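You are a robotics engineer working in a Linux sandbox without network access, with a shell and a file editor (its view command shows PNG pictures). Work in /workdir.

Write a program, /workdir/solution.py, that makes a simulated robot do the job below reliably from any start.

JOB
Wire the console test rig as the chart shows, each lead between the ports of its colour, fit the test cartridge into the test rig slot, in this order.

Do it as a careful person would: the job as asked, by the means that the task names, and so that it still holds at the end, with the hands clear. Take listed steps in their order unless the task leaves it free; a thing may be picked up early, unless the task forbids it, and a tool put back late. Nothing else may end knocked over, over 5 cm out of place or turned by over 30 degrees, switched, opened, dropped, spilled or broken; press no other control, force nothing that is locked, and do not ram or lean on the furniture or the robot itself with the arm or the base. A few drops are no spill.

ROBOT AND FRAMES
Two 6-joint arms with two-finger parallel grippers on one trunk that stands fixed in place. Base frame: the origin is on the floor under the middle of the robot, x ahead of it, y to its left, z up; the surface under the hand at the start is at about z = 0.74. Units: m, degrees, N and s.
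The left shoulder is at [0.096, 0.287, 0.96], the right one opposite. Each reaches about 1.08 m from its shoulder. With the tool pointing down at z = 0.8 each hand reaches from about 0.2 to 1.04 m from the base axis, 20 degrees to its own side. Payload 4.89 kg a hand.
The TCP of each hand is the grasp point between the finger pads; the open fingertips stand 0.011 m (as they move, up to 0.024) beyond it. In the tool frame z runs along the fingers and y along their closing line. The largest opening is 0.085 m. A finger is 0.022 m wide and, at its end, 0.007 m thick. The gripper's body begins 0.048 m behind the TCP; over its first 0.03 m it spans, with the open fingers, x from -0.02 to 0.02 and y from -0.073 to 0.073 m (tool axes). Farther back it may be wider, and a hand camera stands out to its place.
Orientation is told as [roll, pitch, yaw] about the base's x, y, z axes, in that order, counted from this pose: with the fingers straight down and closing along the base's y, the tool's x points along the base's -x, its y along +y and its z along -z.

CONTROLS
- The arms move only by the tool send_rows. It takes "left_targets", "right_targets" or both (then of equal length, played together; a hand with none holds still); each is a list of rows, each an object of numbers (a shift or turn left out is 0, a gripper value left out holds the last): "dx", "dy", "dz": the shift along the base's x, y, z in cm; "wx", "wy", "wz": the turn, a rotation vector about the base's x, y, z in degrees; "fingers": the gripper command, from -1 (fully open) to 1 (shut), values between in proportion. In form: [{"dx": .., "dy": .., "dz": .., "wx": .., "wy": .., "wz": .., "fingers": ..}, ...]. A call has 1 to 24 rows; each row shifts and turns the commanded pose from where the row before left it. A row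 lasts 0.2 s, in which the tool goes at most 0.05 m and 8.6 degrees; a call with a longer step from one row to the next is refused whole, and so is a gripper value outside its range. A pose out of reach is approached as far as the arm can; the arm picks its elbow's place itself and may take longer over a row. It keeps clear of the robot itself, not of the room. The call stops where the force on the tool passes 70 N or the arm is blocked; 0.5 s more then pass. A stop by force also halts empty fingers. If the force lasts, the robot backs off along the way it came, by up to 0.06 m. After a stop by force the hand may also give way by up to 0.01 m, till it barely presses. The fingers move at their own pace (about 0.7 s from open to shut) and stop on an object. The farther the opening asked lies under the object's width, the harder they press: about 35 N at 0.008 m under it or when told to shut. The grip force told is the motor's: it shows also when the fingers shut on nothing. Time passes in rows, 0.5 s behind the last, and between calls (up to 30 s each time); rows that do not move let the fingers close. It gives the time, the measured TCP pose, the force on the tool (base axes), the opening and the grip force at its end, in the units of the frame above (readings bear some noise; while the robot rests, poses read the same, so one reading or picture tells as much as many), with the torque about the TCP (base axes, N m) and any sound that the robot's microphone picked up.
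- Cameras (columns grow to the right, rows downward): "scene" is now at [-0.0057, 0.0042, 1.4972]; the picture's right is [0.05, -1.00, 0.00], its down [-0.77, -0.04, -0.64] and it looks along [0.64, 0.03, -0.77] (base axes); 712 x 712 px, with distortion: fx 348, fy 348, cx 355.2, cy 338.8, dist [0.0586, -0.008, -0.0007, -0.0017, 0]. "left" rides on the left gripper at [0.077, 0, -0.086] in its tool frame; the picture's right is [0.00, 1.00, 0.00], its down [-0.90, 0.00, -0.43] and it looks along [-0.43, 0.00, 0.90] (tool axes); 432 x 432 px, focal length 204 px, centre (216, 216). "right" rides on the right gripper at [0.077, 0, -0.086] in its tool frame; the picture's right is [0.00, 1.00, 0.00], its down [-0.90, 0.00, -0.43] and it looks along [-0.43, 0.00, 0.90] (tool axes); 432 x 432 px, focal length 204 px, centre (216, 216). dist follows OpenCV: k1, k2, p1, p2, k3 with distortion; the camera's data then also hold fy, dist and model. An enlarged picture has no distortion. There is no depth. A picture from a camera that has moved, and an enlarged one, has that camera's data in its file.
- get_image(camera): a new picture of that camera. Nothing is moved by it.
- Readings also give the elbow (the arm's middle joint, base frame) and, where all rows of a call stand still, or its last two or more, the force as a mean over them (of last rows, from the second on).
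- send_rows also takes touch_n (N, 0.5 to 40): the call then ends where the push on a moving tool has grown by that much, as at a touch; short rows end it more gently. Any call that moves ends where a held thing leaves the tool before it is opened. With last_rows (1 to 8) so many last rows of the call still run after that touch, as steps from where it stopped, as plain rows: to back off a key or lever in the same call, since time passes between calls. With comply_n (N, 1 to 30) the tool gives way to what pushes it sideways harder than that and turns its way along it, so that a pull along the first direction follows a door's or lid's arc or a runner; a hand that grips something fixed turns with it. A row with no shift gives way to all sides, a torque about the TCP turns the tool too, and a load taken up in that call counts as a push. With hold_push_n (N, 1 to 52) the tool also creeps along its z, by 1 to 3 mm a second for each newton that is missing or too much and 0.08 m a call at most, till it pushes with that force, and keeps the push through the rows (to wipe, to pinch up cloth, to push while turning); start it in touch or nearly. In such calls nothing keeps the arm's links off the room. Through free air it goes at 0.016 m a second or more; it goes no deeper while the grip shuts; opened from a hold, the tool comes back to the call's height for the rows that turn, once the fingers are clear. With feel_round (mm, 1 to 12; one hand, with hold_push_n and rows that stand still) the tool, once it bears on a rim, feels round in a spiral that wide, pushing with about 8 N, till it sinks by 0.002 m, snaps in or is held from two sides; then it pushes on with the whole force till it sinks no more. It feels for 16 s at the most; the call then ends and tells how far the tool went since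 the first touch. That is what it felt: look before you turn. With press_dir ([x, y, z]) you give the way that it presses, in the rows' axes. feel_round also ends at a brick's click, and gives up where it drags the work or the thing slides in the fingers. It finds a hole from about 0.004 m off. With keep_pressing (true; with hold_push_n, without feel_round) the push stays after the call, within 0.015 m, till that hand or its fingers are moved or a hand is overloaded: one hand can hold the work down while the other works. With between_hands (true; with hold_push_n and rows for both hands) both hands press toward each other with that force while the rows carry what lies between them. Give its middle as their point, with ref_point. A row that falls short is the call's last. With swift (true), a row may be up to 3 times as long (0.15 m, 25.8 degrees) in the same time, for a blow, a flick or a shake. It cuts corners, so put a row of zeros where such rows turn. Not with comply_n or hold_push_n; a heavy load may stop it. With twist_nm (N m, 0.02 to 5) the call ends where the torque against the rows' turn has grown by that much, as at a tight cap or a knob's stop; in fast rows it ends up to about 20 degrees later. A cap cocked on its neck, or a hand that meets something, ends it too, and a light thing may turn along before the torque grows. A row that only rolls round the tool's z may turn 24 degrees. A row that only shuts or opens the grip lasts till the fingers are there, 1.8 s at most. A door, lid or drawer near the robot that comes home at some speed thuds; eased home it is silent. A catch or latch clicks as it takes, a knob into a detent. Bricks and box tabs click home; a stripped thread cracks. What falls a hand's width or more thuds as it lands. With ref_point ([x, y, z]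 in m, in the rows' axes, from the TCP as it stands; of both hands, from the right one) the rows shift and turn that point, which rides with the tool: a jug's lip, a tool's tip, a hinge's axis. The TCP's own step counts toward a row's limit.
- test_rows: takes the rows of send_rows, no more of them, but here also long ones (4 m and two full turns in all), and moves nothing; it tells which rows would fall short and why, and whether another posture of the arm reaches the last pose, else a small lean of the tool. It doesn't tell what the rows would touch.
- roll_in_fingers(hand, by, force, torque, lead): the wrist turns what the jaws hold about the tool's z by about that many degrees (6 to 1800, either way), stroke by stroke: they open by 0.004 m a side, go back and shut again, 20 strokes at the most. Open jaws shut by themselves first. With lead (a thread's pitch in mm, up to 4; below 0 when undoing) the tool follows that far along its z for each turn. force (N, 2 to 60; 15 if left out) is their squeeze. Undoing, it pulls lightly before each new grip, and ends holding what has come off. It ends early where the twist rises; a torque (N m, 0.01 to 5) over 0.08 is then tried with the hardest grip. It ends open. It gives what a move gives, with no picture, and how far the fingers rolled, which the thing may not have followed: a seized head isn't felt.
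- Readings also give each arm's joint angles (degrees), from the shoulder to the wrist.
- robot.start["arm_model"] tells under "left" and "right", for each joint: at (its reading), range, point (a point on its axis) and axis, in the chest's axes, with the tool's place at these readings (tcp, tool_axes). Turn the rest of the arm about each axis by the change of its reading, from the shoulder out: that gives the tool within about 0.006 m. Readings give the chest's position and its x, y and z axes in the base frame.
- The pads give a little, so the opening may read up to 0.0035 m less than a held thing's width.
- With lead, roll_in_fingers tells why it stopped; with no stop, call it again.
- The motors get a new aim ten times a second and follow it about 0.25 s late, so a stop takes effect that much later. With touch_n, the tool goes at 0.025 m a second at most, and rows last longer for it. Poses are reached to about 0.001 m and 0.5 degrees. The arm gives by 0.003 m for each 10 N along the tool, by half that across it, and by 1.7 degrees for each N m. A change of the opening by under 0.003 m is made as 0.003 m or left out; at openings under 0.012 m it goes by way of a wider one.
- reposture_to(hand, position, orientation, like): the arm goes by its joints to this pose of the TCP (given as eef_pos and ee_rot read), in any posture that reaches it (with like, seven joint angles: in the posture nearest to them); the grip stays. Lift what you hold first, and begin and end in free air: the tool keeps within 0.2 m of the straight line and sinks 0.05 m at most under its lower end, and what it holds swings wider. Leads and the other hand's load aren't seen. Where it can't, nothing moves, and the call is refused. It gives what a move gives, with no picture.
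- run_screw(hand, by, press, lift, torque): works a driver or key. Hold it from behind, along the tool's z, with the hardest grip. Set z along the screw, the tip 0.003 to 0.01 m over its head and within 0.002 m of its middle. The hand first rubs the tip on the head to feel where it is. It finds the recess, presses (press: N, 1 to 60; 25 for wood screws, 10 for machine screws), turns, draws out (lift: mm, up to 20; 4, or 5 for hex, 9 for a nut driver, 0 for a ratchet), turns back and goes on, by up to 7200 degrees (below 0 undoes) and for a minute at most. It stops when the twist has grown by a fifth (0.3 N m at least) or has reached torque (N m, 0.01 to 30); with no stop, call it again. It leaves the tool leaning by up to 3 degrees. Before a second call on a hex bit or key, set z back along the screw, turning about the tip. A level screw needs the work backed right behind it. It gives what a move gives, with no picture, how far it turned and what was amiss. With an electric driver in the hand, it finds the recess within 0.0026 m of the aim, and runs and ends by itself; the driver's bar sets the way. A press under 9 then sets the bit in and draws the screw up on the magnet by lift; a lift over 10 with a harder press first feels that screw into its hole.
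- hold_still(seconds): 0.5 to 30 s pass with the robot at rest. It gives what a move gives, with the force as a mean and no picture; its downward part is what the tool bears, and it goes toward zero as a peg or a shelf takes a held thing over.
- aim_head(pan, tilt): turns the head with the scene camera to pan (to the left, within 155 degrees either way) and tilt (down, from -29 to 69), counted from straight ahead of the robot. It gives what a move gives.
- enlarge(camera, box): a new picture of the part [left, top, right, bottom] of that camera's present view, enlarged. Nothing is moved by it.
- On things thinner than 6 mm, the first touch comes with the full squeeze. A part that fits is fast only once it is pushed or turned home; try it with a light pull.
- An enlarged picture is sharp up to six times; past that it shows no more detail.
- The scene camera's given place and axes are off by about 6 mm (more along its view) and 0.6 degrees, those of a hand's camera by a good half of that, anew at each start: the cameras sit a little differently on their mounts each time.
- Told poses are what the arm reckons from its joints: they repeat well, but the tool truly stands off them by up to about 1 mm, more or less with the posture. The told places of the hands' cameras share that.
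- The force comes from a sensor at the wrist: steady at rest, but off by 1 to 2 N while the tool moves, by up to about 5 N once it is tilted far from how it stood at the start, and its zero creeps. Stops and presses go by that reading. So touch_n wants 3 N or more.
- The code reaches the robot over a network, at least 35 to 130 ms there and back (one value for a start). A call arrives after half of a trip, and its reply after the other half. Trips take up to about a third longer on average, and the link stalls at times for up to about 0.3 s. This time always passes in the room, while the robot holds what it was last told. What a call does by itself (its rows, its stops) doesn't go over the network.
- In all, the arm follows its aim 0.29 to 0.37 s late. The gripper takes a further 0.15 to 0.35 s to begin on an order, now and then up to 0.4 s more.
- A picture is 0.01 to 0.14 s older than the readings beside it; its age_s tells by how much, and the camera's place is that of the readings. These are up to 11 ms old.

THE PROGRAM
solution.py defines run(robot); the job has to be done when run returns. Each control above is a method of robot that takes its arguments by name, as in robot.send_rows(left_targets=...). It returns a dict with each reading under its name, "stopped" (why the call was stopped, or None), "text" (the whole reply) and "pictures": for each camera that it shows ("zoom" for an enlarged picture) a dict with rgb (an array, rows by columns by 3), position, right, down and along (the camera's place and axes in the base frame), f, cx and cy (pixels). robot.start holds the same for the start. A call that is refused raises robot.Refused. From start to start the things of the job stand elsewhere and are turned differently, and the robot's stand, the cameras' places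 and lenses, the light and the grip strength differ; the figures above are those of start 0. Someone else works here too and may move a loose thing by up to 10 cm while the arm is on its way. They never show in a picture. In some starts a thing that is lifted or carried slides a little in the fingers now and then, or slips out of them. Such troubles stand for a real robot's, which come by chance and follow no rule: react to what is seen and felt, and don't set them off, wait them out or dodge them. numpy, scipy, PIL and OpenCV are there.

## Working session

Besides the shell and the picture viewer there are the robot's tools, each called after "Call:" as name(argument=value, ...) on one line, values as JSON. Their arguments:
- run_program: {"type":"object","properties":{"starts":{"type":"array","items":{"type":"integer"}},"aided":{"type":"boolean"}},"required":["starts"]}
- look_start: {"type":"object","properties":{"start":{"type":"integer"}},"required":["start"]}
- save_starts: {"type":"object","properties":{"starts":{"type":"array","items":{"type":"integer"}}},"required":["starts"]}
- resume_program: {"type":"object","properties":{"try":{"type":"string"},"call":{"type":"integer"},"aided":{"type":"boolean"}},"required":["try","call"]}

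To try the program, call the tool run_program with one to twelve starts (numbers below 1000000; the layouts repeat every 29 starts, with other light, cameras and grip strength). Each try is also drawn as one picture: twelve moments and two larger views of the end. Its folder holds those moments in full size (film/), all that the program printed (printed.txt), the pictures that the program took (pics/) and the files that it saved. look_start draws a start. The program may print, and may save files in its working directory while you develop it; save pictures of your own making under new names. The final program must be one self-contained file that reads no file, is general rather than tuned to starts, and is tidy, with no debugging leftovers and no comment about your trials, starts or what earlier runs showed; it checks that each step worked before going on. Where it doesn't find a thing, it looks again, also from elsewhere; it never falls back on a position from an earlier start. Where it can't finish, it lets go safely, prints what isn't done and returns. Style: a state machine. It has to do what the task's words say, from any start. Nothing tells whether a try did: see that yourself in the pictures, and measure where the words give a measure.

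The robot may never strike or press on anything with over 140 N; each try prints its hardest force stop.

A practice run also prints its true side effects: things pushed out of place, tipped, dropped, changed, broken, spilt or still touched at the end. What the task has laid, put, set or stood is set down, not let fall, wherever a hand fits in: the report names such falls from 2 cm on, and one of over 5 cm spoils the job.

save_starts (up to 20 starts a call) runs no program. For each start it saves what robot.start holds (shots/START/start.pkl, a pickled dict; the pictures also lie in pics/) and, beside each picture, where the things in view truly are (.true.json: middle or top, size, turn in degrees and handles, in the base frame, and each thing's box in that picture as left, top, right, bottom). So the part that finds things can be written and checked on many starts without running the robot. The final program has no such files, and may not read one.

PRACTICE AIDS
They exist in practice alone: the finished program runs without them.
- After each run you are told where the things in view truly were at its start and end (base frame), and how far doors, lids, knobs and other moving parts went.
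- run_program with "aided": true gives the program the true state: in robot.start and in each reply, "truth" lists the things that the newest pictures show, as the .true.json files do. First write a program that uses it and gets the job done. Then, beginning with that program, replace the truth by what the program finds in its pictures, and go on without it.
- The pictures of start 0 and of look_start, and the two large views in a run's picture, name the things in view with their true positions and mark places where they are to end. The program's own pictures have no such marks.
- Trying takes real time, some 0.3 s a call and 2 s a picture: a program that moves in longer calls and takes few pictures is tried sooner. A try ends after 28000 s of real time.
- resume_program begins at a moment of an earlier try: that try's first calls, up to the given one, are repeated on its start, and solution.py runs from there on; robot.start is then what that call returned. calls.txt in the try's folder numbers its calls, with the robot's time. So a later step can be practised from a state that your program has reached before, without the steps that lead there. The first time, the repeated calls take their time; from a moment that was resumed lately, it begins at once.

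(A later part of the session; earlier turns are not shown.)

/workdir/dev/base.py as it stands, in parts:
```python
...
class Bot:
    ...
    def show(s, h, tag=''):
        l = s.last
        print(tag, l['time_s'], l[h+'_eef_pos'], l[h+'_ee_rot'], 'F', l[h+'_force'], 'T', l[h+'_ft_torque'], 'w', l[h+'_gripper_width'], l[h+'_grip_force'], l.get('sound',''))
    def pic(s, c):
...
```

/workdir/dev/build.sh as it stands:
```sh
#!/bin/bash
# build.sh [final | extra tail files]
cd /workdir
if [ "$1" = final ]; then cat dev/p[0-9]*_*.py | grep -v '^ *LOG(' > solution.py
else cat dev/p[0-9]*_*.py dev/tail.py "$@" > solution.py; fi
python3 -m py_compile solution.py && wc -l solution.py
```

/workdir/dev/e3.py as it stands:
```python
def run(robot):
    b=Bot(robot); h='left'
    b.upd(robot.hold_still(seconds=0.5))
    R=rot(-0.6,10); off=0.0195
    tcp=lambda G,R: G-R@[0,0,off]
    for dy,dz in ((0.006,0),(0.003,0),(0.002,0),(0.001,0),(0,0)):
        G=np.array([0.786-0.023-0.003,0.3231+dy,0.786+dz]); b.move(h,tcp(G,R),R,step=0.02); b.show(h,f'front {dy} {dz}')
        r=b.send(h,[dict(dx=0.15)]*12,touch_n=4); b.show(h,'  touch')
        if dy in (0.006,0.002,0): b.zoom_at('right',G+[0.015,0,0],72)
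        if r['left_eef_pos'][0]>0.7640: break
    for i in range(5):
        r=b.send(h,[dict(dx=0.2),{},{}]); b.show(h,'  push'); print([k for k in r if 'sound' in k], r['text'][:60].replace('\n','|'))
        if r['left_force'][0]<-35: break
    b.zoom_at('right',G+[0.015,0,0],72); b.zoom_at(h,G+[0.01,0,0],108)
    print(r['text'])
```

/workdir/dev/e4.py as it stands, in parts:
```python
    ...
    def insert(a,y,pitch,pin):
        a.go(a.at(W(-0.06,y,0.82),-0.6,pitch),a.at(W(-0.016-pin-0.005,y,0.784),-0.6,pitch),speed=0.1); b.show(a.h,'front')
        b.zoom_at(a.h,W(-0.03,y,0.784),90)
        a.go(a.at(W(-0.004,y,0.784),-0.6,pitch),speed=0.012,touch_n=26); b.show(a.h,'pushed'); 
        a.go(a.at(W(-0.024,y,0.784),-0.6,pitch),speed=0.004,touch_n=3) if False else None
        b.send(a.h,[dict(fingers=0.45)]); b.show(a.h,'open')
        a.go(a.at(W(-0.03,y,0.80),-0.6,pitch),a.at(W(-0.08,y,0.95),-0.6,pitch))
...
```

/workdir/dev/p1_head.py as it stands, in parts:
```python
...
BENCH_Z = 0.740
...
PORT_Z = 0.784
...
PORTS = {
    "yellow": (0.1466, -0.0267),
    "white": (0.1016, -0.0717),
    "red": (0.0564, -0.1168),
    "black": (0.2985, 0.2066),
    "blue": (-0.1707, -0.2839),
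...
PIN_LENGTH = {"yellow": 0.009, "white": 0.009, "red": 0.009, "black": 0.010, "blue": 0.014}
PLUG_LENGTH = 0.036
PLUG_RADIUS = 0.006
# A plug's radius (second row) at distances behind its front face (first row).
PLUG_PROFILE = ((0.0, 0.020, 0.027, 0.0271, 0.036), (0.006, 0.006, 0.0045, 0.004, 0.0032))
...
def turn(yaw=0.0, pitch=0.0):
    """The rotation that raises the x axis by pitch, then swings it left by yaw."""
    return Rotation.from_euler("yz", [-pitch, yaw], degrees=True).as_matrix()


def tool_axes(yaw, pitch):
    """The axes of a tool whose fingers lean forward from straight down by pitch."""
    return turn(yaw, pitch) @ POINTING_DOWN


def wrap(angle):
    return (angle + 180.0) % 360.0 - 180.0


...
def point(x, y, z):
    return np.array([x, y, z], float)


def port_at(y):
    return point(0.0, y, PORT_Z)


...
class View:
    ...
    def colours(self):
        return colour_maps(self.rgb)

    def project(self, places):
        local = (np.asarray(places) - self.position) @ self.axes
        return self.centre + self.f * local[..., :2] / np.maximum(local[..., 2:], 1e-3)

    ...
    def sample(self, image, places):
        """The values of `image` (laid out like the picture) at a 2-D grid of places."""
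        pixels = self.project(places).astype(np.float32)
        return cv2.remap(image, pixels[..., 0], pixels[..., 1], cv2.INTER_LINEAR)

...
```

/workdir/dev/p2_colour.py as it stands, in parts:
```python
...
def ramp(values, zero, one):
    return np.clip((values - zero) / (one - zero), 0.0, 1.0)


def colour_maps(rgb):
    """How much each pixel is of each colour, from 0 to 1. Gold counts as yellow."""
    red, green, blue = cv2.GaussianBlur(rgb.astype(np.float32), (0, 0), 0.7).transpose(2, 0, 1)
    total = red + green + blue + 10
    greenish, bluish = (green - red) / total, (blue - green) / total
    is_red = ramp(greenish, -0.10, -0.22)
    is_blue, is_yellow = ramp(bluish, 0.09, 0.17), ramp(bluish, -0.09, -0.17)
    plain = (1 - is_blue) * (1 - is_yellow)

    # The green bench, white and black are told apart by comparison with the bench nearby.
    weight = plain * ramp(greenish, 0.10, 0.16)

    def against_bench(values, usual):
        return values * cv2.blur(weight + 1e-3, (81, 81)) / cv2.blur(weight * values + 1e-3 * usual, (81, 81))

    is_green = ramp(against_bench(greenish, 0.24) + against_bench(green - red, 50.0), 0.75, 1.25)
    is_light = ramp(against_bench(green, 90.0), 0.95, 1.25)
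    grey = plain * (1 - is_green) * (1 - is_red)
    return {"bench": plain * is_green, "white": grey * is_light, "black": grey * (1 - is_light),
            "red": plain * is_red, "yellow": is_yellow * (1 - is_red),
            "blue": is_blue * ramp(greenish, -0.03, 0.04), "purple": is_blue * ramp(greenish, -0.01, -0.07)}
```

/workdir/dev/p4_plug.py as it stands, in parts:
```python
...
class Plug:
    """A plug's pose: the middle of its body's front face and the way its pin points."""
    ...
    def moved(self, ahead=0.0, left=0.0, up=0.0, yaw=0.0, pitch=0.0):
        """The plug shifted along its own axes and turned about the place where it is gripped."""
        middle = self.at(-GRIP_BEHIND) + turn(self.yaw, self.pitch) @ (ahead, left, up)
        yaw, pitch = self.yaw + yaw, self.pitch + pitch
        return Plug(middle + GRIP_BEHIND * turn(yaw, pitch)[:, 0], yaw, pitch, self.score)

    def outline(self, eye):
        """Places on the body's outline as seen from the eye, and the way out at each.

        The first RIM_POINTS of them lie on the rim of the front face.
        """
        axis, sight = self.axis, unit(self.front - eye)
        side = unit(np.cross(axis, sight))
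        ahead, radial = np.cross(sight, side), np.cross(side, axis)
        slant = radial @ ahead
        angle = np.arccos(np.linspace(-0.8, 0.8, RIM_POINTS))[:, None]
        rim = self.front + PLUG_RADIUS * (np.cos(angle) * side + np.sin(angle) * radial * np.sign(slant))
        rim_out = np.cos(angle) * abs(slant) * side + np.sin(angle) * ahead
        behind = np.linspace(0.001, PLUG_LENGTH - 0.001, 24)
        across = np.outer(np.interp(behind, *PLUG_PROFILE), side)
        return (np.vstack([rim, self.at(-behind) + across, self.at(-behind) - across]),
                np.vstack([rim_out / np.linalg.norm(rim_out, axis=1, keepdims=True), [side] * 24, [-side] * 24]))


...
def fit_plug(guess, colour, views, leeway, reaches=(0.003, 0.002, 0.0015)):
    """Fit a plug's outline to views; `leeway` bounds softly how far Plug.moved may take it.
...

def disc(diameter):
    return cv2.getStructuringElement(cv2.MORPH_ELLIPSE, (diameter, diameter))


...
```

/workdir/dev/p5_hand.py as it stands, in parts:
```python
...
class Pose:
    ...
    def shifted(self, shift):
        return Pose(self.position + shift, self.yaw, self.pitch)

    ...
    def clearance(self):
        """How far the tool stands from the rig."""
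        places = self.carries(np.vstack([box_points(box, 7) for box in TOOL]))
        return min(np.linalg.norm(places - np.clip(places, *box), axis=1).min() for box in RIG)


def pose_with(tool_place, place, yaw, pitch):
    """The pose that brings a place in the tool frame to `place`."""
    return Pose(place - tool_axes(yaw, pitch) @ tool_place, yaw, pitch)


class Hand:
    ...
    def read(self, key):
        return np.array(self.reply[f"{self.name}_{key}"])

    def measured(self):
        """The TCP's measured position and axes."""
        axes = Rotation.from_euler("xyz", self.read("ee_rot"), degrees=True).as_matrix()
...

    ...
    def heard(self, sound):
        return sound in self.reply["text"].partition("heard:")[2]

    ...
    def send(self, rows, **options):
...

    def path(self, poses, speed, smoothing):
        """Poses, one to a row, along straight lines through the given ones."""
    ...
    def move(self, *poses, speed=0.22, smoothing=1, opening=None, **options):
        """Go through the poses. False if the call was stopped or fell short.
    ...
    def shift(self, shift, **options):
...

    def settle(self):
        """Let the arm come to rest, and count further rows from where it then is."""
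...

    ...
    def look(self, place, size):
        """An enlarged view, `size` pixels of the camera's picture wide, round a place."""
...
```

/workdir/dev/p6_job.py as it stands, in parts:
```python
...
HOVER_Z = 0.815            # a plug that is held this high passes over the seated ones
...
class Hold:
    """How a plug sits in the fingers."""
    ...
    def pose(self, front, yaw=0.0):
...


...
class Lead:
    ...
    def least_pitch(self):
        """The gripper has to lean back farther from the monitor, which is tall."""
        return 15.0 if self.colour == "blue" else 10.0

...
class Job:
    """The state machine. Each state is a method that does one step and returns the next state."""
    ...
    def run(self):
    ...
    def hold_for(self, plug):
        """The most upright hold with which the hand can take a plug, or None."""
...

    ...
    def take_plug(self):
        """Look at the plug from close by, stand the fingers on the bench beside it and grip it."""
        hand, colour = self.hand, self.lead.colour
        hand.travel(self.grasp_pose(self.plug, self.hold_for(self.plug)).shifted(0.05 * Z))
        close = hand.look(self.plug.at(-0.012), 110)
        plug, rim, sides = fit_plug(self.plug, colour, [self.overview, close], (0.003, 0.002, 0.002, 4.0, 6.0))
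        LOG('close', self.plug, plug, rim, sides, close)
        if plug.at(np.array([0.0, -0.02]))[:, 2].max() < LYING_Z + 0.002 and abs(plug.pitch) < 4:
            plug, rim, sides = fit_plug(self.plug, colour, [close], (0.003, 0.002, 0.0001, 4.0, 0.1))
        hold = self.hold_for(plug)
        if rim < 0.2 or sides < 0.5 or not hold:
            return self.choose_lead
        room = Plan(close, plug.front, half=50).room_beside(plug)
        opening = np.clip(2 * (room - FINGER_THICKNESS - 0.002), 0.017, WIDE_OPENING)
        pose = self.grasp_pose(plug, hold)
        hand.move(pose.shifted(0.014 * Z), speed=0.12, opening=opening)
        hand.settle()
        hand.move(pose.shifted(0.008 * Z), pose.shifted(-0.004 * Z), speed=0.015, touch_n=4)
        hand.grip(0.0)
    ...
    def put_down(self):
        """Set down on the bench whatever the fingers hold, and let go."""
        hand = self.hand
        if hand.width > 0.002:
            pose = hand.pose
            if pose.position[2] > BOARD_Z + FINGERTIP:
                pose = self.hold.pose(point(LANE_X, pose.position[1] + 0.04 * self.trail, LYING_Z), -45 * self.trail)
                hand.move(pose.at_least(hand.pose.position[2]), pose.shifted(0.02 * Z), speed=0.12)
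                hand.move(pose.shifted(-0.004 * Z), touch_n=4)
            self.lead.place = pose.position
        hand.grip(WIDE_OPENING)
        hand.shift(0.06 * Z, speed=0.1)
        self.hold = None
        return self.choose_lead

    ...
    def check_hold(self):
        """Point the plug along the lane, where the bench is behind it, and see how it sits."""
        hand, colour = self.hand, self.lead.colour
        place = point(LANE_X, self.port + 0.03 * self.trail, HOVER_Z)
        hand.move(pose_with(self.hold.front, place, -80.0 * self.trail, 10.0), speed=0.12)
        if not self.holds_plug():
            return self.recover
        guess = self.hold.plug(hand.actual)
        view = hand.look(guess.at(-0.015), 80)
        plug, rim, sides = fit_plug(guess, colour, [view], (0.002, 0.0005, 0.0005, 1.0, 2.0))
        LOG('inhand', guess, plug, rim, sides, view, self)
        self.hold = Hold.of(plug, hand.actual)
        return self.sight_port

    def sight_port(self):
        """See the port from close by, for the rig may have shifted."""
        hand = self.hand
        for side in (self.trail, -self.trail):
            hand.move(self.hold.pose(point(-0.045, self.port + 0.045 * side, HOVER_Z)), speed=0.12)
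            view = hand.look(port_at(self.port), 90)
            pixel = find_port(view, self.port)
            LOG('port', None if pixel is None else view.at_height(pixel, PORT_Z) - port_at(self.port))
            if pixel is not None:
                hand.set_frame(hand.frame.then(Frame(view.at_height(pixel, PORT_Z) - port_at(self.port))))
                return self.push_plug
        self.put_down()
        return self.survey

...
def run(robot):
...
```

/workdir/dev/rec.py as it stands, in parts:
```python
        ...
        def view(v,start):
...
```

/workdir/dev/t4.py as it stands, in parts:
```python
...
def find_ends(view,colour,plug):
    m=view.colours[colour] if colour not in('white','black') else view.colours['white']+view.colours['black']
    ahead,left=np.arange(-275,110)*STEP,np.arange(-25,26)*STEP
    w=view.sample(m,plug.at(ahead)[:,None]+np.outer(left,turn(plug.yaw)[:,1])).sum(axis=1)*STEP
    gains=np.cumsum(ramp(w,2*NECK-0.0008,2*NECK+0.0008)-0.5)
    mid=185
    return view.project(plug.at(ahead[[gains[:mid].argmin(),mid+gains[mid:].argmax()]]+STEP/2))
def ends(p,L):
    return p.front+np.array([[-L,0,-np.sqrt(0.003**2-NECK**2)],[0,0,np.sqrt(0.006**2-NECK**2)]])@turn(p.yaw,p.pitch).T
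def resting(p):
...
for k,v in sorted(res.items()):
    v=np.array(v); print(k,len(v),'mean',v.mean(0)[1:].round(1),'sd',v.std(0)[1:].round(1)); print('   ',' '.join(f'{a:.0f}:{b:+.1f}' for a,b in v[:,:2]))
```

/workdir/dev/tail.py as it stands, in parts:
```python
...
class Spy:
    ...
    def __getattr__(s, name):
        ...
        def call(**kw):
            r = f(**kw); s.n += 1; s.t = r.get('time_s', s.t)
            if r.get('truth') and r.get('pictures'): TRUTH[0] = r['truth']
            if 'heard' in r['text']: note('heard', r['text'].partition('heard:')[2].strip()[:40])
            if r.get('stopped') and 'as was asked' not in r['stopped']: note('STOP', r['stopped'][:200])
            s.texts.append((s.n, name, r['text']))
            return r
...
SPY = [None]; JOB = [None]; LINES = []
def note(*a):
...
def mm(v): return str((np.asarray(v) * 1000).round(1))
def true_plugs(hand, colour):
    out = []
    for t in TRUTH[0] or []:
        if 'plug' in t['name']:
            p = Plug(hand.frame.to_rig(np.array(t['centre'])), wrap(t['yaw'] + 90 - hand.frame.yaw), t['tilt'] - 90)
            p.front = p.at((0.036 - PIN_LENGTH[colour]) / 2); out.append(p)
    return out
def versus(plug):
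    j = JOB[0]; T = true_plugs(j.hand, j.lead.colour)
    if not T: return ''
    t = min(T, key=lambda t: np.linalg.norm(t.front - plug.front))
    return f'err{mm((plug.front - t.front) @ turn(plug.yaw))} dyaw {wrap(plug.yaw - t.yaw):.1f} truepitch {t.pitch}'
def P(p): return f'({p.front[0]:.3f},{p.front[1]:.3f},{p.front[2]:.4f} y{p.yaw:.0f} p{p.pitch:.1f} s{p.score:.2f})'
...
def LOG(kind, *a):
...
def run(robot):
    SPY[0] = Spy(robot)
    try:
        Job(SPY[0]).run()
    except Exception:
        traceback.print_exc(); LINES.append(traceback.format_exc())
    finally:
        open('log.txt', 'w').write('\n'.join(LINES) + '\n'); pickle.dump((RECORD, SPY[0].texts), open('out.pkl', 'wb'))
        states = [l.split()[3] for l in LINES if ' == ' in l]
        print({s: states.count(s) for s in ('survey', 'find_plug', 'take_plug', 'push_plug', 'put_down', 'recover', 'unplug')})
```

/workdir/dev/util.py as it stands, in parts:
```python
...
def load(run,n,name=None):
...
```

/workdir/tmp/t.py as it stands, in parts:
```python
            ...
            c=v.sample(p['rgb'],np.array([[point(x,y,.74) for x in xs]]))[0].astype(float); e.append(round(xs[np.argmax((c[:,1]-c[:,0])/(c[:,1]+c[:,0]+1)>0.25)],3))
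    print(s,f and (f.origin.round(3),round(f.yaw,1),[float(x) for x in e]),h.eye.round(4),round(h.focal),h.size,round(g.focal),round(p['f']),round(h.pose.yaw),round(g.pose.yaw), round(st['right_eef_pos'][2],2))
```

```bash
cd /workdir/dev; python3 - <<'E'
s=open('t4.py').read()
s=s.replace("""    gains=np.cumsum(ramp(w,2*NECK-0.0008,2*NECK+0.0008)-0.5)
""","""    h=np.where(ahead<-0.018,0.005,0.008)
    gains=np.cumsum(ramp(w-h,-0.0008,0.0008)-0.5)
""").replace("np.sqrt(0.006**2-NECK**2)","np.sqrt(0.006**2-0.004**2)").replace("L=0.036","L=0.0335 if c=='black' else 0.0362")
s=s.replace("; print('   ',' '.join(f'{a:.0f}:{b:+.1f}' for a,b in v[:,:2]))","")
open('t4.py','w').write(s)
E
python3 t4.py; python3 - <<'E'
import sys; sys.path.insert(0,'/workdir/dev')
from prog import *
for c,ys in PORTS.items():
    for y in ys:
        print(c,y,[round(Hold(np.array([-0.015,0,0.022]),p).pose(port_at(y)).clearance()*1000,1) for p in (-5,0,3,6,10,13,15,20)])
E
```

```text
('close', 'black') 12 mean [ 5.4  0.6 -0.4  1. ] sd [1.7 1.2 0.4 1.6]
('close', 'blue') 6 mean [ 0.9  1.6 -0.1  0.7] sd [0.4 0.3 0.4 0.2]
('close', 'red') 34 mean [ 0.4  0.1  0.1 -1.4] sd [0.6 1.1 1.4 1.2]
('close', 'white') 27 mean [ 2.6  0.8 -0.5  0.9] sd [0.6 0.7 1.2 0.9]
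('close', 'yellow') 7 mean [ 1.9  0.2 -0.8 -0.4] sd [0.6 0.5 0.5 1.1]
('inhand', 'black') 7 mean [-0.1  1.  -0.4 -0.3] sd [1.3 1.8 0.7 0.4]
('inhand', 'blue') 7 mean [ 0.9  1.7 -0.   0.1] sd [0.5 0.6 1.1 0.1]
('inhand', 'red') 35 mean [-0.7 -1.3  0.1 -0.2] sd [1.  1.7 1.1 0.3]
('inhand', 'white') 27 mean [ 1.9  1.5 -0.4  0.4] sd [0.8 0.9 0.9 0.2]
('inhand', 'yellow') 6 mean [-0.2 -0.4 -1.1 -0. ] sd [1.3 1.7 0.9 0.4]
yellow 0.1466 [np.float64(1.3), np.float64(4.0), np.float64(3.9), np.float64(3.8), np.float64(3.6), np.float64(3.4), np.float64(3.3), np.float64(3.1)]
yellow -0.0267 [np.float64(1.3), np.float64(4.0), np.float64(3.9), np.float64(3.8), np.float64(3.6), np.float64(3.4), np.float64(3.3), np.float64(3.1)]
white 0.1016 [np.float64(1.3), np.float64(4.0), np.float64(3.9), np.float64(3.8), np.float64(3.6), np.float64(3.4), np.float64(3.3), np.float64(3.1)]
white -0.0717 [np.float64(1.3), np.float64(4.0), np.float64(3.9), np.float64(3.8), np.float64(3.6), np.float64(3.4), np.float64(3.3), np.float64(3.1)]
red 0.0564 [np.float64(1.3), np.float64(4.0), np.float64(3.9), np.float64(3.8), np.float64(3.6), np.float64(3.4), np.float64(3.3), np.float64(3.1)]
red -0.1168 [np.float64(1.3), np.float64(4.0), np.float64(3.9), np.float64(3.8), np.float64(3.6), np.float64(3.4), np.float64(3.3), np.float64(3.1)]
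black 0.2985 [np.float64(1.3), np.float64(2.0), np.float64(2.2), np.float64(2.3), np.float64(2.8), np.float64(3.4), np.float64(3.3), np.float64(3.1)]
black 0.2066 [np.float64(1.3), np.float64(4.0), np.float64(3.9), np.float64(3.8), np.float64(3.6), np.float64(3.4), np.float64(3.3), np.float64(3.1)]
blue -0.1707 [np.float64(0.0), np.float64(0.0), np.float64(0.0), np.float64(2.0), np.float64(3.6), np.float64(3.4), np.float64(3.3), np.float64(3.1)]
blue -0.2839 [np.float64(0.0), np.float64(0.0), np.float64(0.0), np.float64(0.0), np.float64(0.6), np.float64(0.8), np.float64(3.2), np.float64(3.1)]
```

```bash
cd /workdir; python3 - <<'E'
import re
p=open('dev/p4_plug.py').read()
p=p.replace('''    def outline(self, eye):''','''    def resting(self):
        """The plug raised or lowered so that it rests on the bench."""
        behind, radius = np.array(PLUG_PROFILE)
        lowest = (self.at(-behind)[:, 2] - radius * np.cos(np.radians(self.pitch))).min()
        return Plug(self.front + (BENCH_Z - lowest) * Z, self.yaw, self.pitch, self.score)

    def outline(self, eye):''')
p=p.replace('''def disc(diameter):''','''def fit_ends(guess, colour, view, resting=False):
    """Shift a plug along its axis and pitch it, so that its body ends where a view shows it to.

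    The view is from above and behind, where the length that shows depends much on the pitch.
    """
    step, marked = 0.0002, np.array([0.0025, 0.004])       # half widths that mark the tail and the front
    ahead, left = np.arange(-275, 110) * step, np.arange(-25, 26) * step
    image = view.colours["grey" if colour in ("white", "black") else colour]
    strip = view.sample(image, guess.at(ahead)[:, None] + np.outer(left, turn(guess.yaw)[:, 1]))
    middle = np.searchsorted(ahead, -PLUG_LENGTH / 2)
    excess = strip.sum(axis=1) * step / 2 - np.where(ahead < ahead[middle], *marked)
    totals = np.cumsum(np.clip(excess, -0.0004, 0.0004))
    ends = view.project(guess.at(ahead[[totals[:middle].argmin(), middle + totals[middle:].argmax()]]))
    heights = np.sqrt(np.array([0.003, PLUG_RADIUS]) ** 2 - marked ** 2)
    marks = np.array([(-BODY_LENGTH[colour], 0.0, -heights[0]), (0.0, 0.0, heights[1])])

    def placed(values):
        plug = guess.moved(ahead=values[0] / 1000, pitch=values[1])
        return plug.resting() if resting else plug

    def misses(values):
        plug = placed(values)
        return (view.project(plug.front + marks @ turn(plug.yaw, plug.pitch).T) - ends).ravel()

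    return placed(least_squares(misses, np.zeros(2), bounds=((-25, -30), (25, 20))).x)


def disc(diameter):''')
open('dev/p4_plug.py','w').write(p)
h=open('dev/p1_head.py').read()
h=h.replace('''PLUG_LENGTH = 0.036
''','''BODY_LENGTH = {"yellow": 0.0365, "white": 0.0372, "red": 0.0361, "black": 0.0346, "blue": 0.0366}
PLUG_LENGTH = 0.036
''')
open('dev/p1_head.py','w').write(h)
c=open('dev/p2_colour.py').read()
c=c.replace('''"white": grey * is_light,''','''"grey": grey, "white": grey * is_light,''')
open('dev/p2_colour.py','w').write(c)
j=open('dev/p6_job.py').read()
old=j[j.index("        plug, rim, sides = fit_plug(self.plug, colour, [self.overview, close]"):j.index("        hold = self.hold_for(plug)\n        if rim < 0.2")]
j=j.replace(old,'''        plug, _, _ = fit_plug(self.plug, colour, [close], (0.003, 0.002, 0.0001, 4.0, 0.1))
        plug = fit_ends(plug, colour, close, resting=True)
        plug, rim, sides = fit_plug(plug, colour, [close], (0.0001, 0.001, 0.0001, 3.0, 0.1), (0.0015,))
        LOG('close', self.plug, plug, rim, sides, close)
''')
j=j.replace('''        plug, rim, sides = fit_plug(guess, colour, [view], (0.002, 0.0005, 0.0005, 1.0, 2.0))
''','''        plug = fit_ends(guess, colour, view)
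        _, rim, sides = fit_plug(plug, colour, [view], (0.001, 0.001, 0.0001, 1.0, 0.1))
''')
j=j.replace('self.port + 0.045 * side','self.port + 0.07 * side')
j=j.replace('''        self.put_down()
        return self.survey''','''        return self.push_plug''')
j=j.replace("hand.move(pose.shifted(-0.004 * Z), touch_n=4)","hand.move(pose.shifted(0.005 * Z), pose.shifted(-0.003 * Z), speed=0.012, touch_n=4)")
j=j.replace('''        return 15.0 if self.colour == "blue" else 10.0''','''        return 15.0 if self.colour == "blue" else 5.0''')
open('dev/p6_job.py','w').write(j)
t=open('dev/tail.py').read()
t=t.replace('''            p.front = p.at((0.036 - PIN_LENGTH[colour]) / 2); out.append(p)''','''            for q in (p, Plug(p.front, wrap(p.yaw + 180), p.pitch)):
                out.append(Plug(q.at((0.036 - PIN_LENGTH[colour]) / 2), q.yaw, q.pitch))''')
t=t.replace("truepitch {t.pitch}'","dpitch {plug.pitch - t.pitch:.1f} (true {t.pitch})'")
t=t.replace("r['text'].partition('heard:')[2].strip()[:40]","r['text'].partition('heard:')[2].strip().split('\\n')[0][:40]")
t=t.replace("        Job(SPY[0]).run()","        globals().get('Trial', Job)(SPY[0]).run()")
open('dev/tail.py','w').write(t)
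E
cat > dev/x1.py <<'E'

def tailtext(h): return ' / '.join(l for l in h.reply['text'].split('\n') if not l.startswith(('time_s','left_','right_','chest','head','left j','right j')))[:330]
class Trial(Job):
    def __init__(s, robot):
        super().__init__(robot)
        k = int(abs(robot.start['left_eef_pos'][0] * 1e4 + robot.start['right_eef_pos'][1] * 1e4))
        s.k = k
        s.trials = [('plain', 0, 0, 0), ('feel', 0, 0, 0), ('feel', 0, 3, 0), ('feel', 0, -3, 0), ('feel', 3, 0, 0), ('feel', 0, 0, 7), ('feel', 0, 0, -7),
                    ('plain', 0, 0, 4), ('plain', 0, 0, -4), ('plain', 0, 0, 8), ('comply', 0, 0, 8), ('comply', 0, 0, -8), ('feel', 0, 4, 4), ('feel', 0, -4, -4)]
        s.first = True
    def choose_lead(s):
        want = ORDER[s.k % 3]
        s.leads.sort(key=lambda l: l.colour != want)
        return super().choose_lead()
    def push_plug(s):
        if not s.trials: return None
        kind, dy, dz, dp = s.trials.pop(0)
        hand = s.hand; pin = PIN_LENGTH[s.lead.colour]; port = port_at(s.port)
        tipt = s.hold.front - pin * tool_axes(0, s.hold.level)[0] * -1
        def at(x, p=dp): return pose_with(tipt, port + point(x + pin, dy / 1000, dz / 1000), 0.0, s.hold.level + p)
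        def rep(tag):
            pl = s.hold.plug(hand.actual)
            note('   ', tag, 'snap' if hand.heard('snap') else '-', mm(pl.front - port), f'p{pl.pitch:.1f}', hand.read('force'), hand.read('ft_torque'), tailtext(hand))
            return hand.heard('snap')
        note('TRIAL', kind, dy, dz, dp)
        before = at(-pin - 0.012)
        hand.move(before.shifted((HOVER_Z - PORT_Z) * Z), before, speed=0.08); hand.settle()
        hand.move(at(-pin - 0.003), speed=0.03)
        X_ = [float(v) for v in hand.frame.axes @ X]
        if kind == 'plain': hand.move(at(0.012), speed=0.012, touch_n=24)
        elif kind == 'comply': hand.move(at(0.008), speed=0.012, touch_n=24, comply_n=3)
        else:
            hand.send([{'dx': 0.0}] * 5, hold_push_n=24, press_dir=X_, feel_round=5); hand.aim = hand.measured()
        ok = rep('push')
        if not ok and s.hold.plug(hand.actual).front[0] > -pin + 0.002:
            a = hand.pose; ref = (port - a.position) @ a.axes
            hand.move(*[pose_with(ref, port, a.yaw, a.pitch + d) for d in (4, 8, 4, 0, -4, -8, -4, 0)], speed=0.01, hold_push_n=22, press_dir=X_); hand.aim = hand.measured()
            ok = rep('wiggle')
        hand.look(port, 200); note('    truth', versus(s.hold.plug(hand.actual)))
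        if ok and s.first:
            s.first = False
            for f in (3, 6, 10, 15):
                hand.shift(-0.004 * X, speed=0.004, touch_n=f); rep(f'pull{f}')
        hand.shift(-(pin + 0.015) * X, speed=0.015); rep('out')
        hand.shift((HOVER_Z - PORT_Z) * Z, speed=0.05)
        return s.check_hold
    def sight_port(s):
        return super().sight_port() if s.first else s.push_plug
ORDER = ('white', 'black', 'blue')
E
dev/build.sh dev/x1.py; python3 - <<'E'
import pickle
for i in range(12):
    s=pickle.load(open(f'/workdir/shots/{i}/start.pkl','rb')); print(i,int(abs(s['left_eef_pos'][0]*1e4+s['right_eef_pos'][1]*1e4))%3,end='; ')
E
```

```text
1242 solution.py
0 0; 1 0; 2 1; 3 0; 4 2; 5 1; 6 2; 7 1; 8 2; 9 2; 10 1; 11 0; 
```

Call:
run_program(starts=[1,2,3,5,6,9], aided=true)

```text
start 1: the program ran to its end; ended at 360 s after 186 calls; force stops 0; side effects: rig white lead a is still touched; picture: runs/012_start1/film.png
truly, at the start (base frame, m): patch lead middle [0.447, 0.495, 0.743]; power plug middle [0.543, 0.497, 0.746], turned -101.0 degrees; power plug middle [0.535, 0.456, 0.746], turned -101.0 degrees; patch lead middle [0.506, 0.551, 0.743]; phono plug middle [0.598, 0.572, 0.746], turned -90.0 degrees; phono plug middle [0.598, 0.53, 0.746], turned -90.0 degrees; patch lead middle [0.759, 0.477, 0.743]; phono plug middle [0.821, 0.549, 0.746], turned -54.0 degrees; phono plug middle [0.846, 0.516, 0.746], turned -54.0 degrees; patch lead middle [0.557, -0.486, 0.743]; phono plug middle [0.651, -0.506, 0.746], turned -114.0 degrees; phono plug middle [0.634, -0.544, 0.746], turned -114.0 degrees; patch lead middle [0.436, -0.583, 0.743]; monitor plug middle [0.53, -0.557, 0.746], turned -86.0 degrees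; monitor plug middle [0.533, -0.599, 0.746], turned -86.0 degrees; test cartridge middle [0.627, 0.387, 0.785], turned -2.0 degrees
truly, at the end (base frame, m): patch lead middle [0.447, 0.495, 0.743]; power plug middle [0.543, 0.497, 0.746], turned -101.0 degrees; power plug middle [0.535, 0.456, 0.746], turned -101.0 degrees; patch lead middle [0.506, 0.551, 0.743]; phono plug middle [0.598, 0.572, 0.746], turned -90.0 degrees; phono plug middle [0.598, 0.53, 0.746], turned -90.0 degrees; patch lead middle [0.759, 0.477, 0.743]; phono plug middle [0.821, 0.549, 0.746], turned -54.0 degrees; phono plug middle [0.846, 0.516, 0.746], turned -54.0 degrees; patch lead middle [0.445, 0.043, 0.77]; phono plug middle [0.506, 0.053, 0.813], turned -10.0 degrees; phono plug middle [0.478, -0.036, 0.747], turned -39.0 degrees; test cartridge middle [0.628, 0.387, 0.785], turned -2.0 degrees; test rig slot middle [0.645, 0.124, 0.823], turned -92.0 degrees; console test rig middle [0.634, -0.006, 0.814], turned -92.0 degrees; wiring chart middle [0.856, -0.026, 0.873], turned -91.0 degrees
{'survey': 1, 'find_plug': 1, 'take_plug': 1, 'push_plug': 15, 'put_down': 0, 'recover': 0, 'unplug': 0}

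start 2: the program ran to its end; ended at 352 s after 186 calls; force stops 0; side effects: rig black lead a is still touched; picture: runs/012_start2/film.png
truly, at the start (base frame, m): patch lead middle [0.597, 0.512, 0.743]; power plug middle [0.688, 0.541, 0.746], turned -85.0 degrees; power plug middle [0.692, 0.499, 0.746], turned -85.0 degrees; patch lead middle [0.606, 0.604, 0.743]; phono plug middle [0.698, 0.628, 0.746], turned -88.0 degrees; phono plug middle [0.7, 0.586, 0.746], turned -88.0 degrees; patch lead middle [0.896, 0.516, 0.743]; phono plug middle [0.991, 0.516, 0.746], turned -103.0 degrees; phono plug middle [0.982, 0.475, 0.746], turned -103.0 degrees; patch lead middle [0.551, -0.465, 0.743]; phono plug middle [0.644, -0.442, 0.746], turned -88.0 degrees; phono plug middle [0.645, -0.483, 0.746], turned -88.0 degrees; patch lead middle [0.713, -0.468, 0.743]; monitor plug middle [0.807, -0.444, 0.746], turned -118.0 degrees; monitor plug middle [0.787, -0.481, 0.746], turned -118.0 degrees; test cartridge middle [0.733, 0.428, 0.785], turned 0.0 degrees
truly, at the end (base frame, m): patch lead middle [0.583, 0.34, 0.758]; power plug middle [0.625, 0.284, 0.813], turned -168.0 degrees; power plug middle [0.645, 0.402, 0.746], turned -29.0 degrees; patch lead middle [0.606, 0.604, 0.743]; phono plug middle [0.698, 0.628, 0.746], turned -88.0 degrees; phono plug middle [0.7, 0.586, 0.746], turned -88.0 degrees; patch lead middle [0.896, 0.516, 0.743]; phono plug middle [0.991, 0.516, 0.746], turned -103.0 degrees; phono plug middle [0.982, 0.475, 0.746], turned -103.0 degrees; patch lead middle [0.551, -0.465, 0.743]; phono plug middle [0.644, -0.442, 0.746], turned -88.0 degrees; phono plug middle [0.645, -0.483, 0.746], turned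 -88.0 degrees; patch lead middle [0.713, -0.468, 0.743]; monitor plug middle [0.807, -0.444, 0.746], turned -118.0 degrees; monitor plug middle [0.787, -0.481, 0.746], turned -118.0 degrees; test cartridge middle [0.754, 0.429, 0.785], turned -2.0 degrees
{'survey': 1, 'find_plug': 1, 'take_plug': 1, 'push_plug': 15, 'put_down': 0, 'recover': 0, 'unplug': 0}

start 3: the program ran to its end; ended at 360 s after 186 calls; force stops 0; side effects: rig white lead a is still touched; picture: runs/012_start3/film.png
truly, at the start (base frame, m): patch lead middle [0.438, 0.438, 0.743]; power plug middle [0.534, 0.436, 0.746], turned -104.0 degrees; power plug middle [0.524, 0.395, 0.746], turned -104.0 degrees; patch lead middle [0.497, 0.507, 0.743]; phono plug middle [0.59, 0.526, 0.746], turned -92.0 degrees; phono plug middle [0.589, 0.484, 0.746], turned -92.0 degrees; patch lead middle [0.742, 0.358, 0.746]; phono plug middle [0.793, 0.338, 0.746], turned -79.0 degrees; phono plug middle [0.8, 0.297, 0.746], turned -79.0 degrees; patch lead middle [0.485, -0.556, 0.743]; phono plug middle [0.575, -0.524, 0.746], turned -83.0 degrees; phono plug middle [0.58, -0.566, 0.746], turned -83.0 degrees; patch lead middle [0.628, -0.609, 0.743]; monitor plug middle [0.704, -0.548, 0.746], turned -64.0 degrees; monitor plug middle [0.723, -0.586, 0.746], turned -64.0 degrees; test cartridge middle [0.641, 0.339, 0.785], turned 1.0 degrees
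truly, at the end (base frame, m): patch lead middle [0.438, 0.438, 0.743]; power plug middle [0.534, 0.436, 0.746], turned -104.0 degrees; power plug middle [0.524, 0.395, 0.746], turned -104.0 degrees; patch lead middle [0.497, 0.507, 0.743]; phono plug middle [0.59, 0.526, 0.746], turned -92.0 degrees; phono plug middle [0.589, 0.484, 0.746], turned -92.0 degrees; patch lead middle [0.743, 0.358, 0.746]; phono plug middle [0.793, 0.338, 0.746], turned -79.0 degrees; phono plug middle [0.8, 0.297, 0.746], turned -79.0 degrees; patch lead middle [0.48, -0.012, 0.769]; phono plug middle [0.539, 0.0, 0.814], turned -6.0 degrees; phono plug middle [0.522, -0.085, 0.747], turned 16.0 degrees; test cartridge middle [0.643, 0.34, 0.785], turned 1.0 degrees; test rig slot middle [0.674, 0.078, 0.823], turned -89.0 degrees; console test rig middle [0.669, -0.052, 0.814], turned -89.0 degrees; wiring chart middle [0.867, -0.026, 0.873], turned -90.0 degrees
{'survey': 1, 'find_plug': 1, 'take_plug': 1, 'push_plug': 15, 'put_down': 0, 'recover': 0, 'unplug': 0}

start 5: the program ran to its end; ended at 364 s after 187 calls; force stops 1, the hardest at 70 N; side effects: rig black lead b is still touched; picture: runs/012_start5/film.png
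truly, at the start (base frame, m): patch lead middle [0.498, 0.421, 0.743]; power plug middle [0.566, 0.489, 0.746], turned -58.0 degrees; power plug middle [0.588, 0.453, 0.746], turned -58.0 degrees; patch lead middle [0.456, 0.551, 0.743]; phono plug middle [0.548, 0.572, 0.746], turned -90.0 degrees; phono plug middle [0.548, 0.53, 0.746], turned -90.0 degrees; patch lead middle [0.671, 0.418, 0.743]; phono plug middle [0.753, 0.437, 0.746], turned -71.0 degrees; phono plug middle [0.767, 0.398, 0.746], turned -71.0 degrees; patch lead middle [0.402, -0.518, 0.743]; phono plug middle [0.491, -0.484, 0.746], turned -82.0 degrees; phono plug middle [0.498, -0.529, 0.747], turned -83.0 degrees; patch lead middle [0.54, -0.535, 0.743]; monitor plug middle [0.636, -0.519, 0.746], turned -92.0 degrees; monitor plug middle [0.634, -0.561, 0.746], turned -92.0 degrees; test cartridge middle [0.587, 0.363, 0.785], turned 0.0 degrees
truly, at the end (base frame, m): patch lead middle [0.417, 0.244, 0.766]; power plug middle [0.44, 0.339, 0.746], turned -21.0 degrees; power plug middle [0.477, 0.219, 0.811], turned -169.0 degrees; patch lead middle [0.456, 0.551, 0.743]; phono plug middle [0.548, 0.572, 0.746], turned -90.0 degrees; phono plug middle [0.548, 0.53, 0.746], turned -90.0 degrees; patch lead middle [0.672, 0.419, 0.743]; phono plug middle [0.753, 0.437, 0.746], turned -71.0 degrees; phono plug middle [0.768, 0.398, 0.746], turned -72.0 degrees; patch lead middle [0.402, -0.518, 0.743]; phono plug middle [0.491, -0.484, 0.746], turned -82.0 degrees; phono plug middle [0.498, -0.529, 0.747], turned -83.0 degrees; patch lead middle [0.54, -0.535, 0.743]; monitor plug middle [0.636, -0.519, 0.746], turned -92.0 degrees; monitor plug middle [0.634, -0.561, 0.746], turned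 -92.0 degrees; test cartridge middle [0.599, 0.364, 0.785], turned -1.0 degrees
{'survey': 1, 'find_plug': 1, 'take_plug': 1, 'push_plug': 15, 'put_down': 0, 'recover': 0, 'unplug': 0}

start 6: the program ran to its end; ended at 356 s after 187 calls; force stops 0; side effects: rig blue lead b is still touched; picture: runs/012_start6/film.png
truly, at the start (base frame, m): patch lead middle [0.49, 0.317, 0.743]; power plug middle [0.56, 0.382, 0.746], turned -60.0 degrees; power plug middle [0.581, 0.346, 0.746], turned -60.0 degrees; patch lead middle [0.415, 0.434, 0.743]; phono plug middle [0.504, 0.466, 0.746], turned -83.0 degrees; phono plug middle [0.509, 0.425, 0.746], turned -83.0 degrees; patch lead middle [0.78, 0.326, 0.743]; phono plug middle [0.874, 0.34, 0.746], turned -94.0 degrees; phono plug middle [0.871, 0.299, 0.746], turned -94.0 degrees; patch lead middle [0.557, -0.647, 0.743]; phono plug middle [0.633, -0.642, 0.746], turned -71.0 degrees; phono plug middle [0.647, -0.681, 0.746], turned -71.0 degrees; patch lead middle [0.413, -0.657, 0.742]; monitor plug middle [0.51, -0.652, 0.746], turned -99.0 degrees; monitor plug middle [0.504, -0.694, 0.746], turned -99.0 degrees; test cartridge middle [0.647, 0.269, 0.785], turned -3.0 degrees
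truly, at the end (base frame, m): patch lead middle [0.49, 0.317, 0.743]; power plug middle [0.56, 0.382, 0.746], turned -60.0 degrees; power plug middle [0.581, 0.346, 0.746], turned -60.0 degrees; patch lead middle [0.415, 0.434, 0.743]; phono plug middle [0.504, 0.466, 0.746], turned -83.0 degrees; phono plug middle [0.509, 0.425, 0.746], turned -83.0 degrees; patch lead middle [0.78, 0.326, 0.743]; phono plug middle [0.874, 0.34, 0.746], turned -94.0 degrees; phono plug middle [0.871, 0.299, 0.746], turned -94.0 degrees; patch lead middle [0.557, -0.647, 0.743]; patch lead middle [0.437, -0.42, 0.792]; monitor plug middle [0.426, -0.521, 0.746], turned 5.0 degrees; monitor plug middle [0.51, -0.332, 0.815], turned -14.0 degrees; test cartridge middle [0.648, 0.269, 0.785], turned -3.0 degrees; test rig slot middle [0.661, 0.006, 0.823], turned -93.0 degrees; console test rig middle [0.648, -0.124, 0.814], turned -93.0 degrees
{'survey': 1, 'find_plug': 1, 'take_plug': 1, 'push_plug': 15, 'put_down': 0, 'recover': 0, 'unplug': 0}

start 9: the program ran to its end; ended at 379 s after 188 calls; force stops 0; side effects: rig blue lead a is still touched; picture: runs/012_start9/film.png
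truly, at the start (base frame, m): patch lead middle [0.518, 0.452, 0.745]; power plug middle [0.608, 0.483, 0.746], turned -86.0 degrees; power plug middle [0.611, 0.441, 0.746], turned -86.0 degrees; patch lead middle [0.444, 0.469, 0.743]; phono plug middle [0.539, 0.475, 0.746], turned -99.0 degrees; phono plug middle [0.533, 0.434, 0.746], turned -99.0 degrees; patch lead middle [0.791, 0.382, 0.743]; phono plug middle [0.873, 0.411, 0.746], turned -69.0 degrees; phono plug middle [0.888, 0.372, 0.746], turned -69.0 degrees; patch lead middle [0.527, -0.549, 0.743]; phono plug middle [0.622, -0.538, 0.746], turned -96.0 degrees; phono plug middle [0.617, -0.58, 0.746], turned -97.0 degrees; patch lead middle [0.587, -0.578, 0.744]; monitor plug middle [0.685, -0.586, 0.746], turned -108.0 degrees; monitor plug middle [0.672, -0.626, 0.746], turned -107.0 degrees; test cartridge middle [0.663, 0.334, 0.785], turned -6.0 degrees
truly, at the end (base frame, m): patch lead middle [0.518, 0.452, 0.745]; power plug middle [0.608, 0.483, 0.746], turned -86.0 degrees; power plug middle [0.611, 0.441, 0.746], turned -86.0 degrees; patch lead middle [0.444, 0.469, 0.743]; phono plug middle [0.539, 0.475, 0.746], turned -99.0 degrees; phono plug middle [0.533, 0.434, 0.746], turned -99.0 degrees; patch lead middle [0.791, 0.382, 0.743]; phono plug middle [0.873, 0.411, 0.746], turned -69.0 degrees; phono plug middle [0.888, 0.372, 0.746], turned -69.0 degrees; patch lead middle [0.527, -0.549, 0.743]; patch lead middle [0.428, -0.277, 0.768]; monitor plug middle [0.492, -0.258, 0.816], turned -18.0 degrees; monitor plug middle [0.457, -0.369, 0.746], turned -155.0 degrees; test cartridge middle [0.664, 0.333, 0.785], turned -5.0 degrees; test rig slot middle [0.664, 0.07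, 0.823], turned -95.0 degrees; console test rig middle [0.645, -0.058, 0.814], turned -95.0 degrees
{'survey': 1, 'find_plug': 1, 'take_plug': 1, 'push_plug': 15, 'put_down': 0, 'recover': 0, 'unplug': 0}
```

```bash
cd /workdir; sed -n '/== check_hold/,$p' runs/012_start1/log.txt | grep -vE "==|settle" | sed 's/stopped in row [0-9]* ([a-z]* hand): the force on the tool changed by as much as was asked.*/TOUCH/' | cut -c1-420 | head -48
```

```text
 47  80.5 inhand moved [ 0.9 -0.  -0. ] p -0.3 (3.6) 1.0 0.52 err[ 2.4 -0.3  0.6] dyaw 0.1 dpitch -1.4 (true 5) w 0.0124 port 0.1016 -1
 49  83.7 port None
 51  86.1 port None
 51  86.1 TRIAL plain 0 0 0
 55  93.7 heard snap
 55  93.7     push snap [ 0.9 -1.1 -0.8] p-0.7 [-3.  -1.3  0.1] [-0.01  0.06 -0.02] heard: snap / TOUCH
 56  93.7     truth err[2.  0.1 0.1] dyaw 0.2 dpitch -1.7 (true 1)
 57  95.1     pull3 - [ 0.8 -1.  -0.8] p-0.3 [-0.7 -0.6 -0.2] [-0.03  0.02 -0.01] TOUCH
 58  96.7     pull6 - [ 0.8 -1.  -0.8] p-0.2 [-0.2 -0.8  0.1] [ 0.   -0.04 -0.03] TOUCH
 59  98.5 MOVE right True [ 2.8 -0.7 -0.9] 0.5 Pose(position=array([-0.0213,  0.1016,  0.8012]), yaw=np.float64(-1.3766765505351941e-14), pitch=np.float64(6.663738472500178))
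 59  98.5     pull10 - [-0.4 -0.8 -0.9] p0.0 [ 7.5 -1.7 -2.9] [-0.09 -0.12 -0.06] 
 60 100.3 heard pop
 60 100.3     pull15 - [-7.6 -0.8 -0.7] p-0.4 [-0.2 -1.3 -1.9] [ 0.01  0.16 -0.04] heard: pop
 61 102.7     out - [-31.2   0.    0. ] p-0.2 [0.4 0.4 0.2] [-0.06  0.07 -0.03] 
 64 107.3 inhand moved [ 0.3 -0.   0.2] p 0.8 (4.0) 1.0 0.6 err[2.3 0.3 0.7] dyaw -0.9 dpitch -1.0 (true 5) w 0.0124 port 0.1016 -1
 64 107.3 TRIAL feel 0 0 0
 68 117.3 heard snap
 68 117.3 STOP stopped in row 5 (right hand): it sank and bears again, or is held from two sides; the commanded pose is now the measured one
 68 117.3     push snap [ 1.8 -0.6 -0.7] p-4.0 [-2.4  0.4  0.4] [ 0.01  0.01 -0.01] the right tool went since the first touch: [0.0093, -0.0002, 0.0011] / heard: snap / stopped in row 5 (right hand): it sank and bears again, or is held from two sides; the commanded pose is now the measured one
 69 117.3     truth err[2.9 0.5 1. ] dyaw 0.5 dpitch -2.0 (true -2)
 70 119.8 heard pop
 70 119.8     out - [-21.9  -0.5  -0.9] p-3.9 [ 0.5  0.1 -0.2] [-0.01  0.06 -0.01] heard: pop
 73 124.4 inhand moved [-0.9 -0.  -0.1] p 0.0 (4.3) 1.0 0.56 err[ 2.1 -0.8  0.1] dyaw -0.9 dpitch -2.7 (true 7) w 0.0124 port 0.1016 -1
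 73 124.4 TRIAL feel 0 3 0
 77 137.8 heard snap
 77 137.8 STOP stopped in row 5 (right hand): it sank and bears again, or is held from two sides; the commanded pose is now the measured one
 77 137.8     push snap [ 1.1 -1.2 -0.7] p-3.5 [-2.4 -0.1  0.8] [ 0.06  0.02 -0.01] the right tool went since the first touch: [0.0101, -0.0012, -0.0024] / heard: snap / stopped in row 5 (right hand): it sank and bears again, or is held from two sides; the commanded pose is now the measured one
 78 137.8     truth err[ 2.2 -0.   0.7] dyaw 0.5 dpitch -2.5 (true -1)
 79 140.6 heard pop
 79 140.6     out - [-22.9  -0.5  -0.8] p-3.8 [0.6 0.  0. ] [ 0.    0.09 -0.01] heard: pop
 82 145.2 inhand moved [-0.9  0.   0.2] p 1.0 (4.9) 1.0 0.52 err[ 2.2 -1.1  0.8] dyaw -0.8 dpitch -2.1 (true 7) w 0.012 port 0.1016 -1
 82 145.2 TRIAL feel 0 -3 0
 86 157.8 heard snap
 86 157.8 STOP stopped in row 5 (right hand): it sank and bears again, or is held from two sides; the commanded pose is now the measured one
 86 157.8     push snap [ 0.6 -0.9 -0.8] p-4.1 [-2.4 -0.3  0.5] [ 0.01 -0.04 -0.02] the right tool went since the first touch: [0.0101, -0.0013, 0.0035] / heard: snap / stopped in row 5 (right hand): it sank and bears again, or is held from two sides; the commanded pose is now the measured one
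 87 157.8     truth err[1.7 0.3 0.6] dyaw 0.2 dpitch -3.1 (true -1)
 88 160.3 heard pop
 88 160.3     out - [-22.8  -0.6  -1. ] p-4.1 [ 0.6  0.  -0.1] [ 0.    0.09 -0.01] heard: pop
 91 164.9 inhand moved [-0.   0.   0.1] p 0.6 (5.8) 1.0 0.52 err[ 1.4 -0.9  0.5] dyaw -0.8 dpitch -2.2 (true 8) w 0.012 port 0.1016 -1
 91 164.9 TRIAL feel 3 0 0
 95 178.0 heard snap
 95 178.0 STOP stopped in row 5 (right hand): it sank and bears again, or is held from two sides; the commanded pose is now the measured one
 95 178.0     push snap [ 0.6 -0.3 -0.6] p-4.5 [-1.8  0.1  0.2] [ 0.03 -0.06  0.01] the right tool went since the first touch: [0.0102, -0.0041, 0.0007] / heard: snap / stopped in row 5 (right hand): it sank and bears again, or is held from two sides; the commanded pose is now the measured one
 96 178.0     truth err[1.7 0.8 0. ] dyaw 0.1 dpitch -2.5 (true -2)
 97 180.6 heard pop
 97 180.6     out - [-23.1  -0.3  -0.9] p-4.6 [0.2 0.  0.4] [ 0.    0.02 -0.01] heard: pop
100 185.1 inhand moved [0.1 0.  0.1] p 0.4 (6.3) 1.0 0.52 err[ 1.2 -0.6  0.8] dyaw -0.7 dpitch -1.7 (true 8) w 0.0124 port 0.1016 -1
100 185.1 TRIAL feel 0 0 7
```

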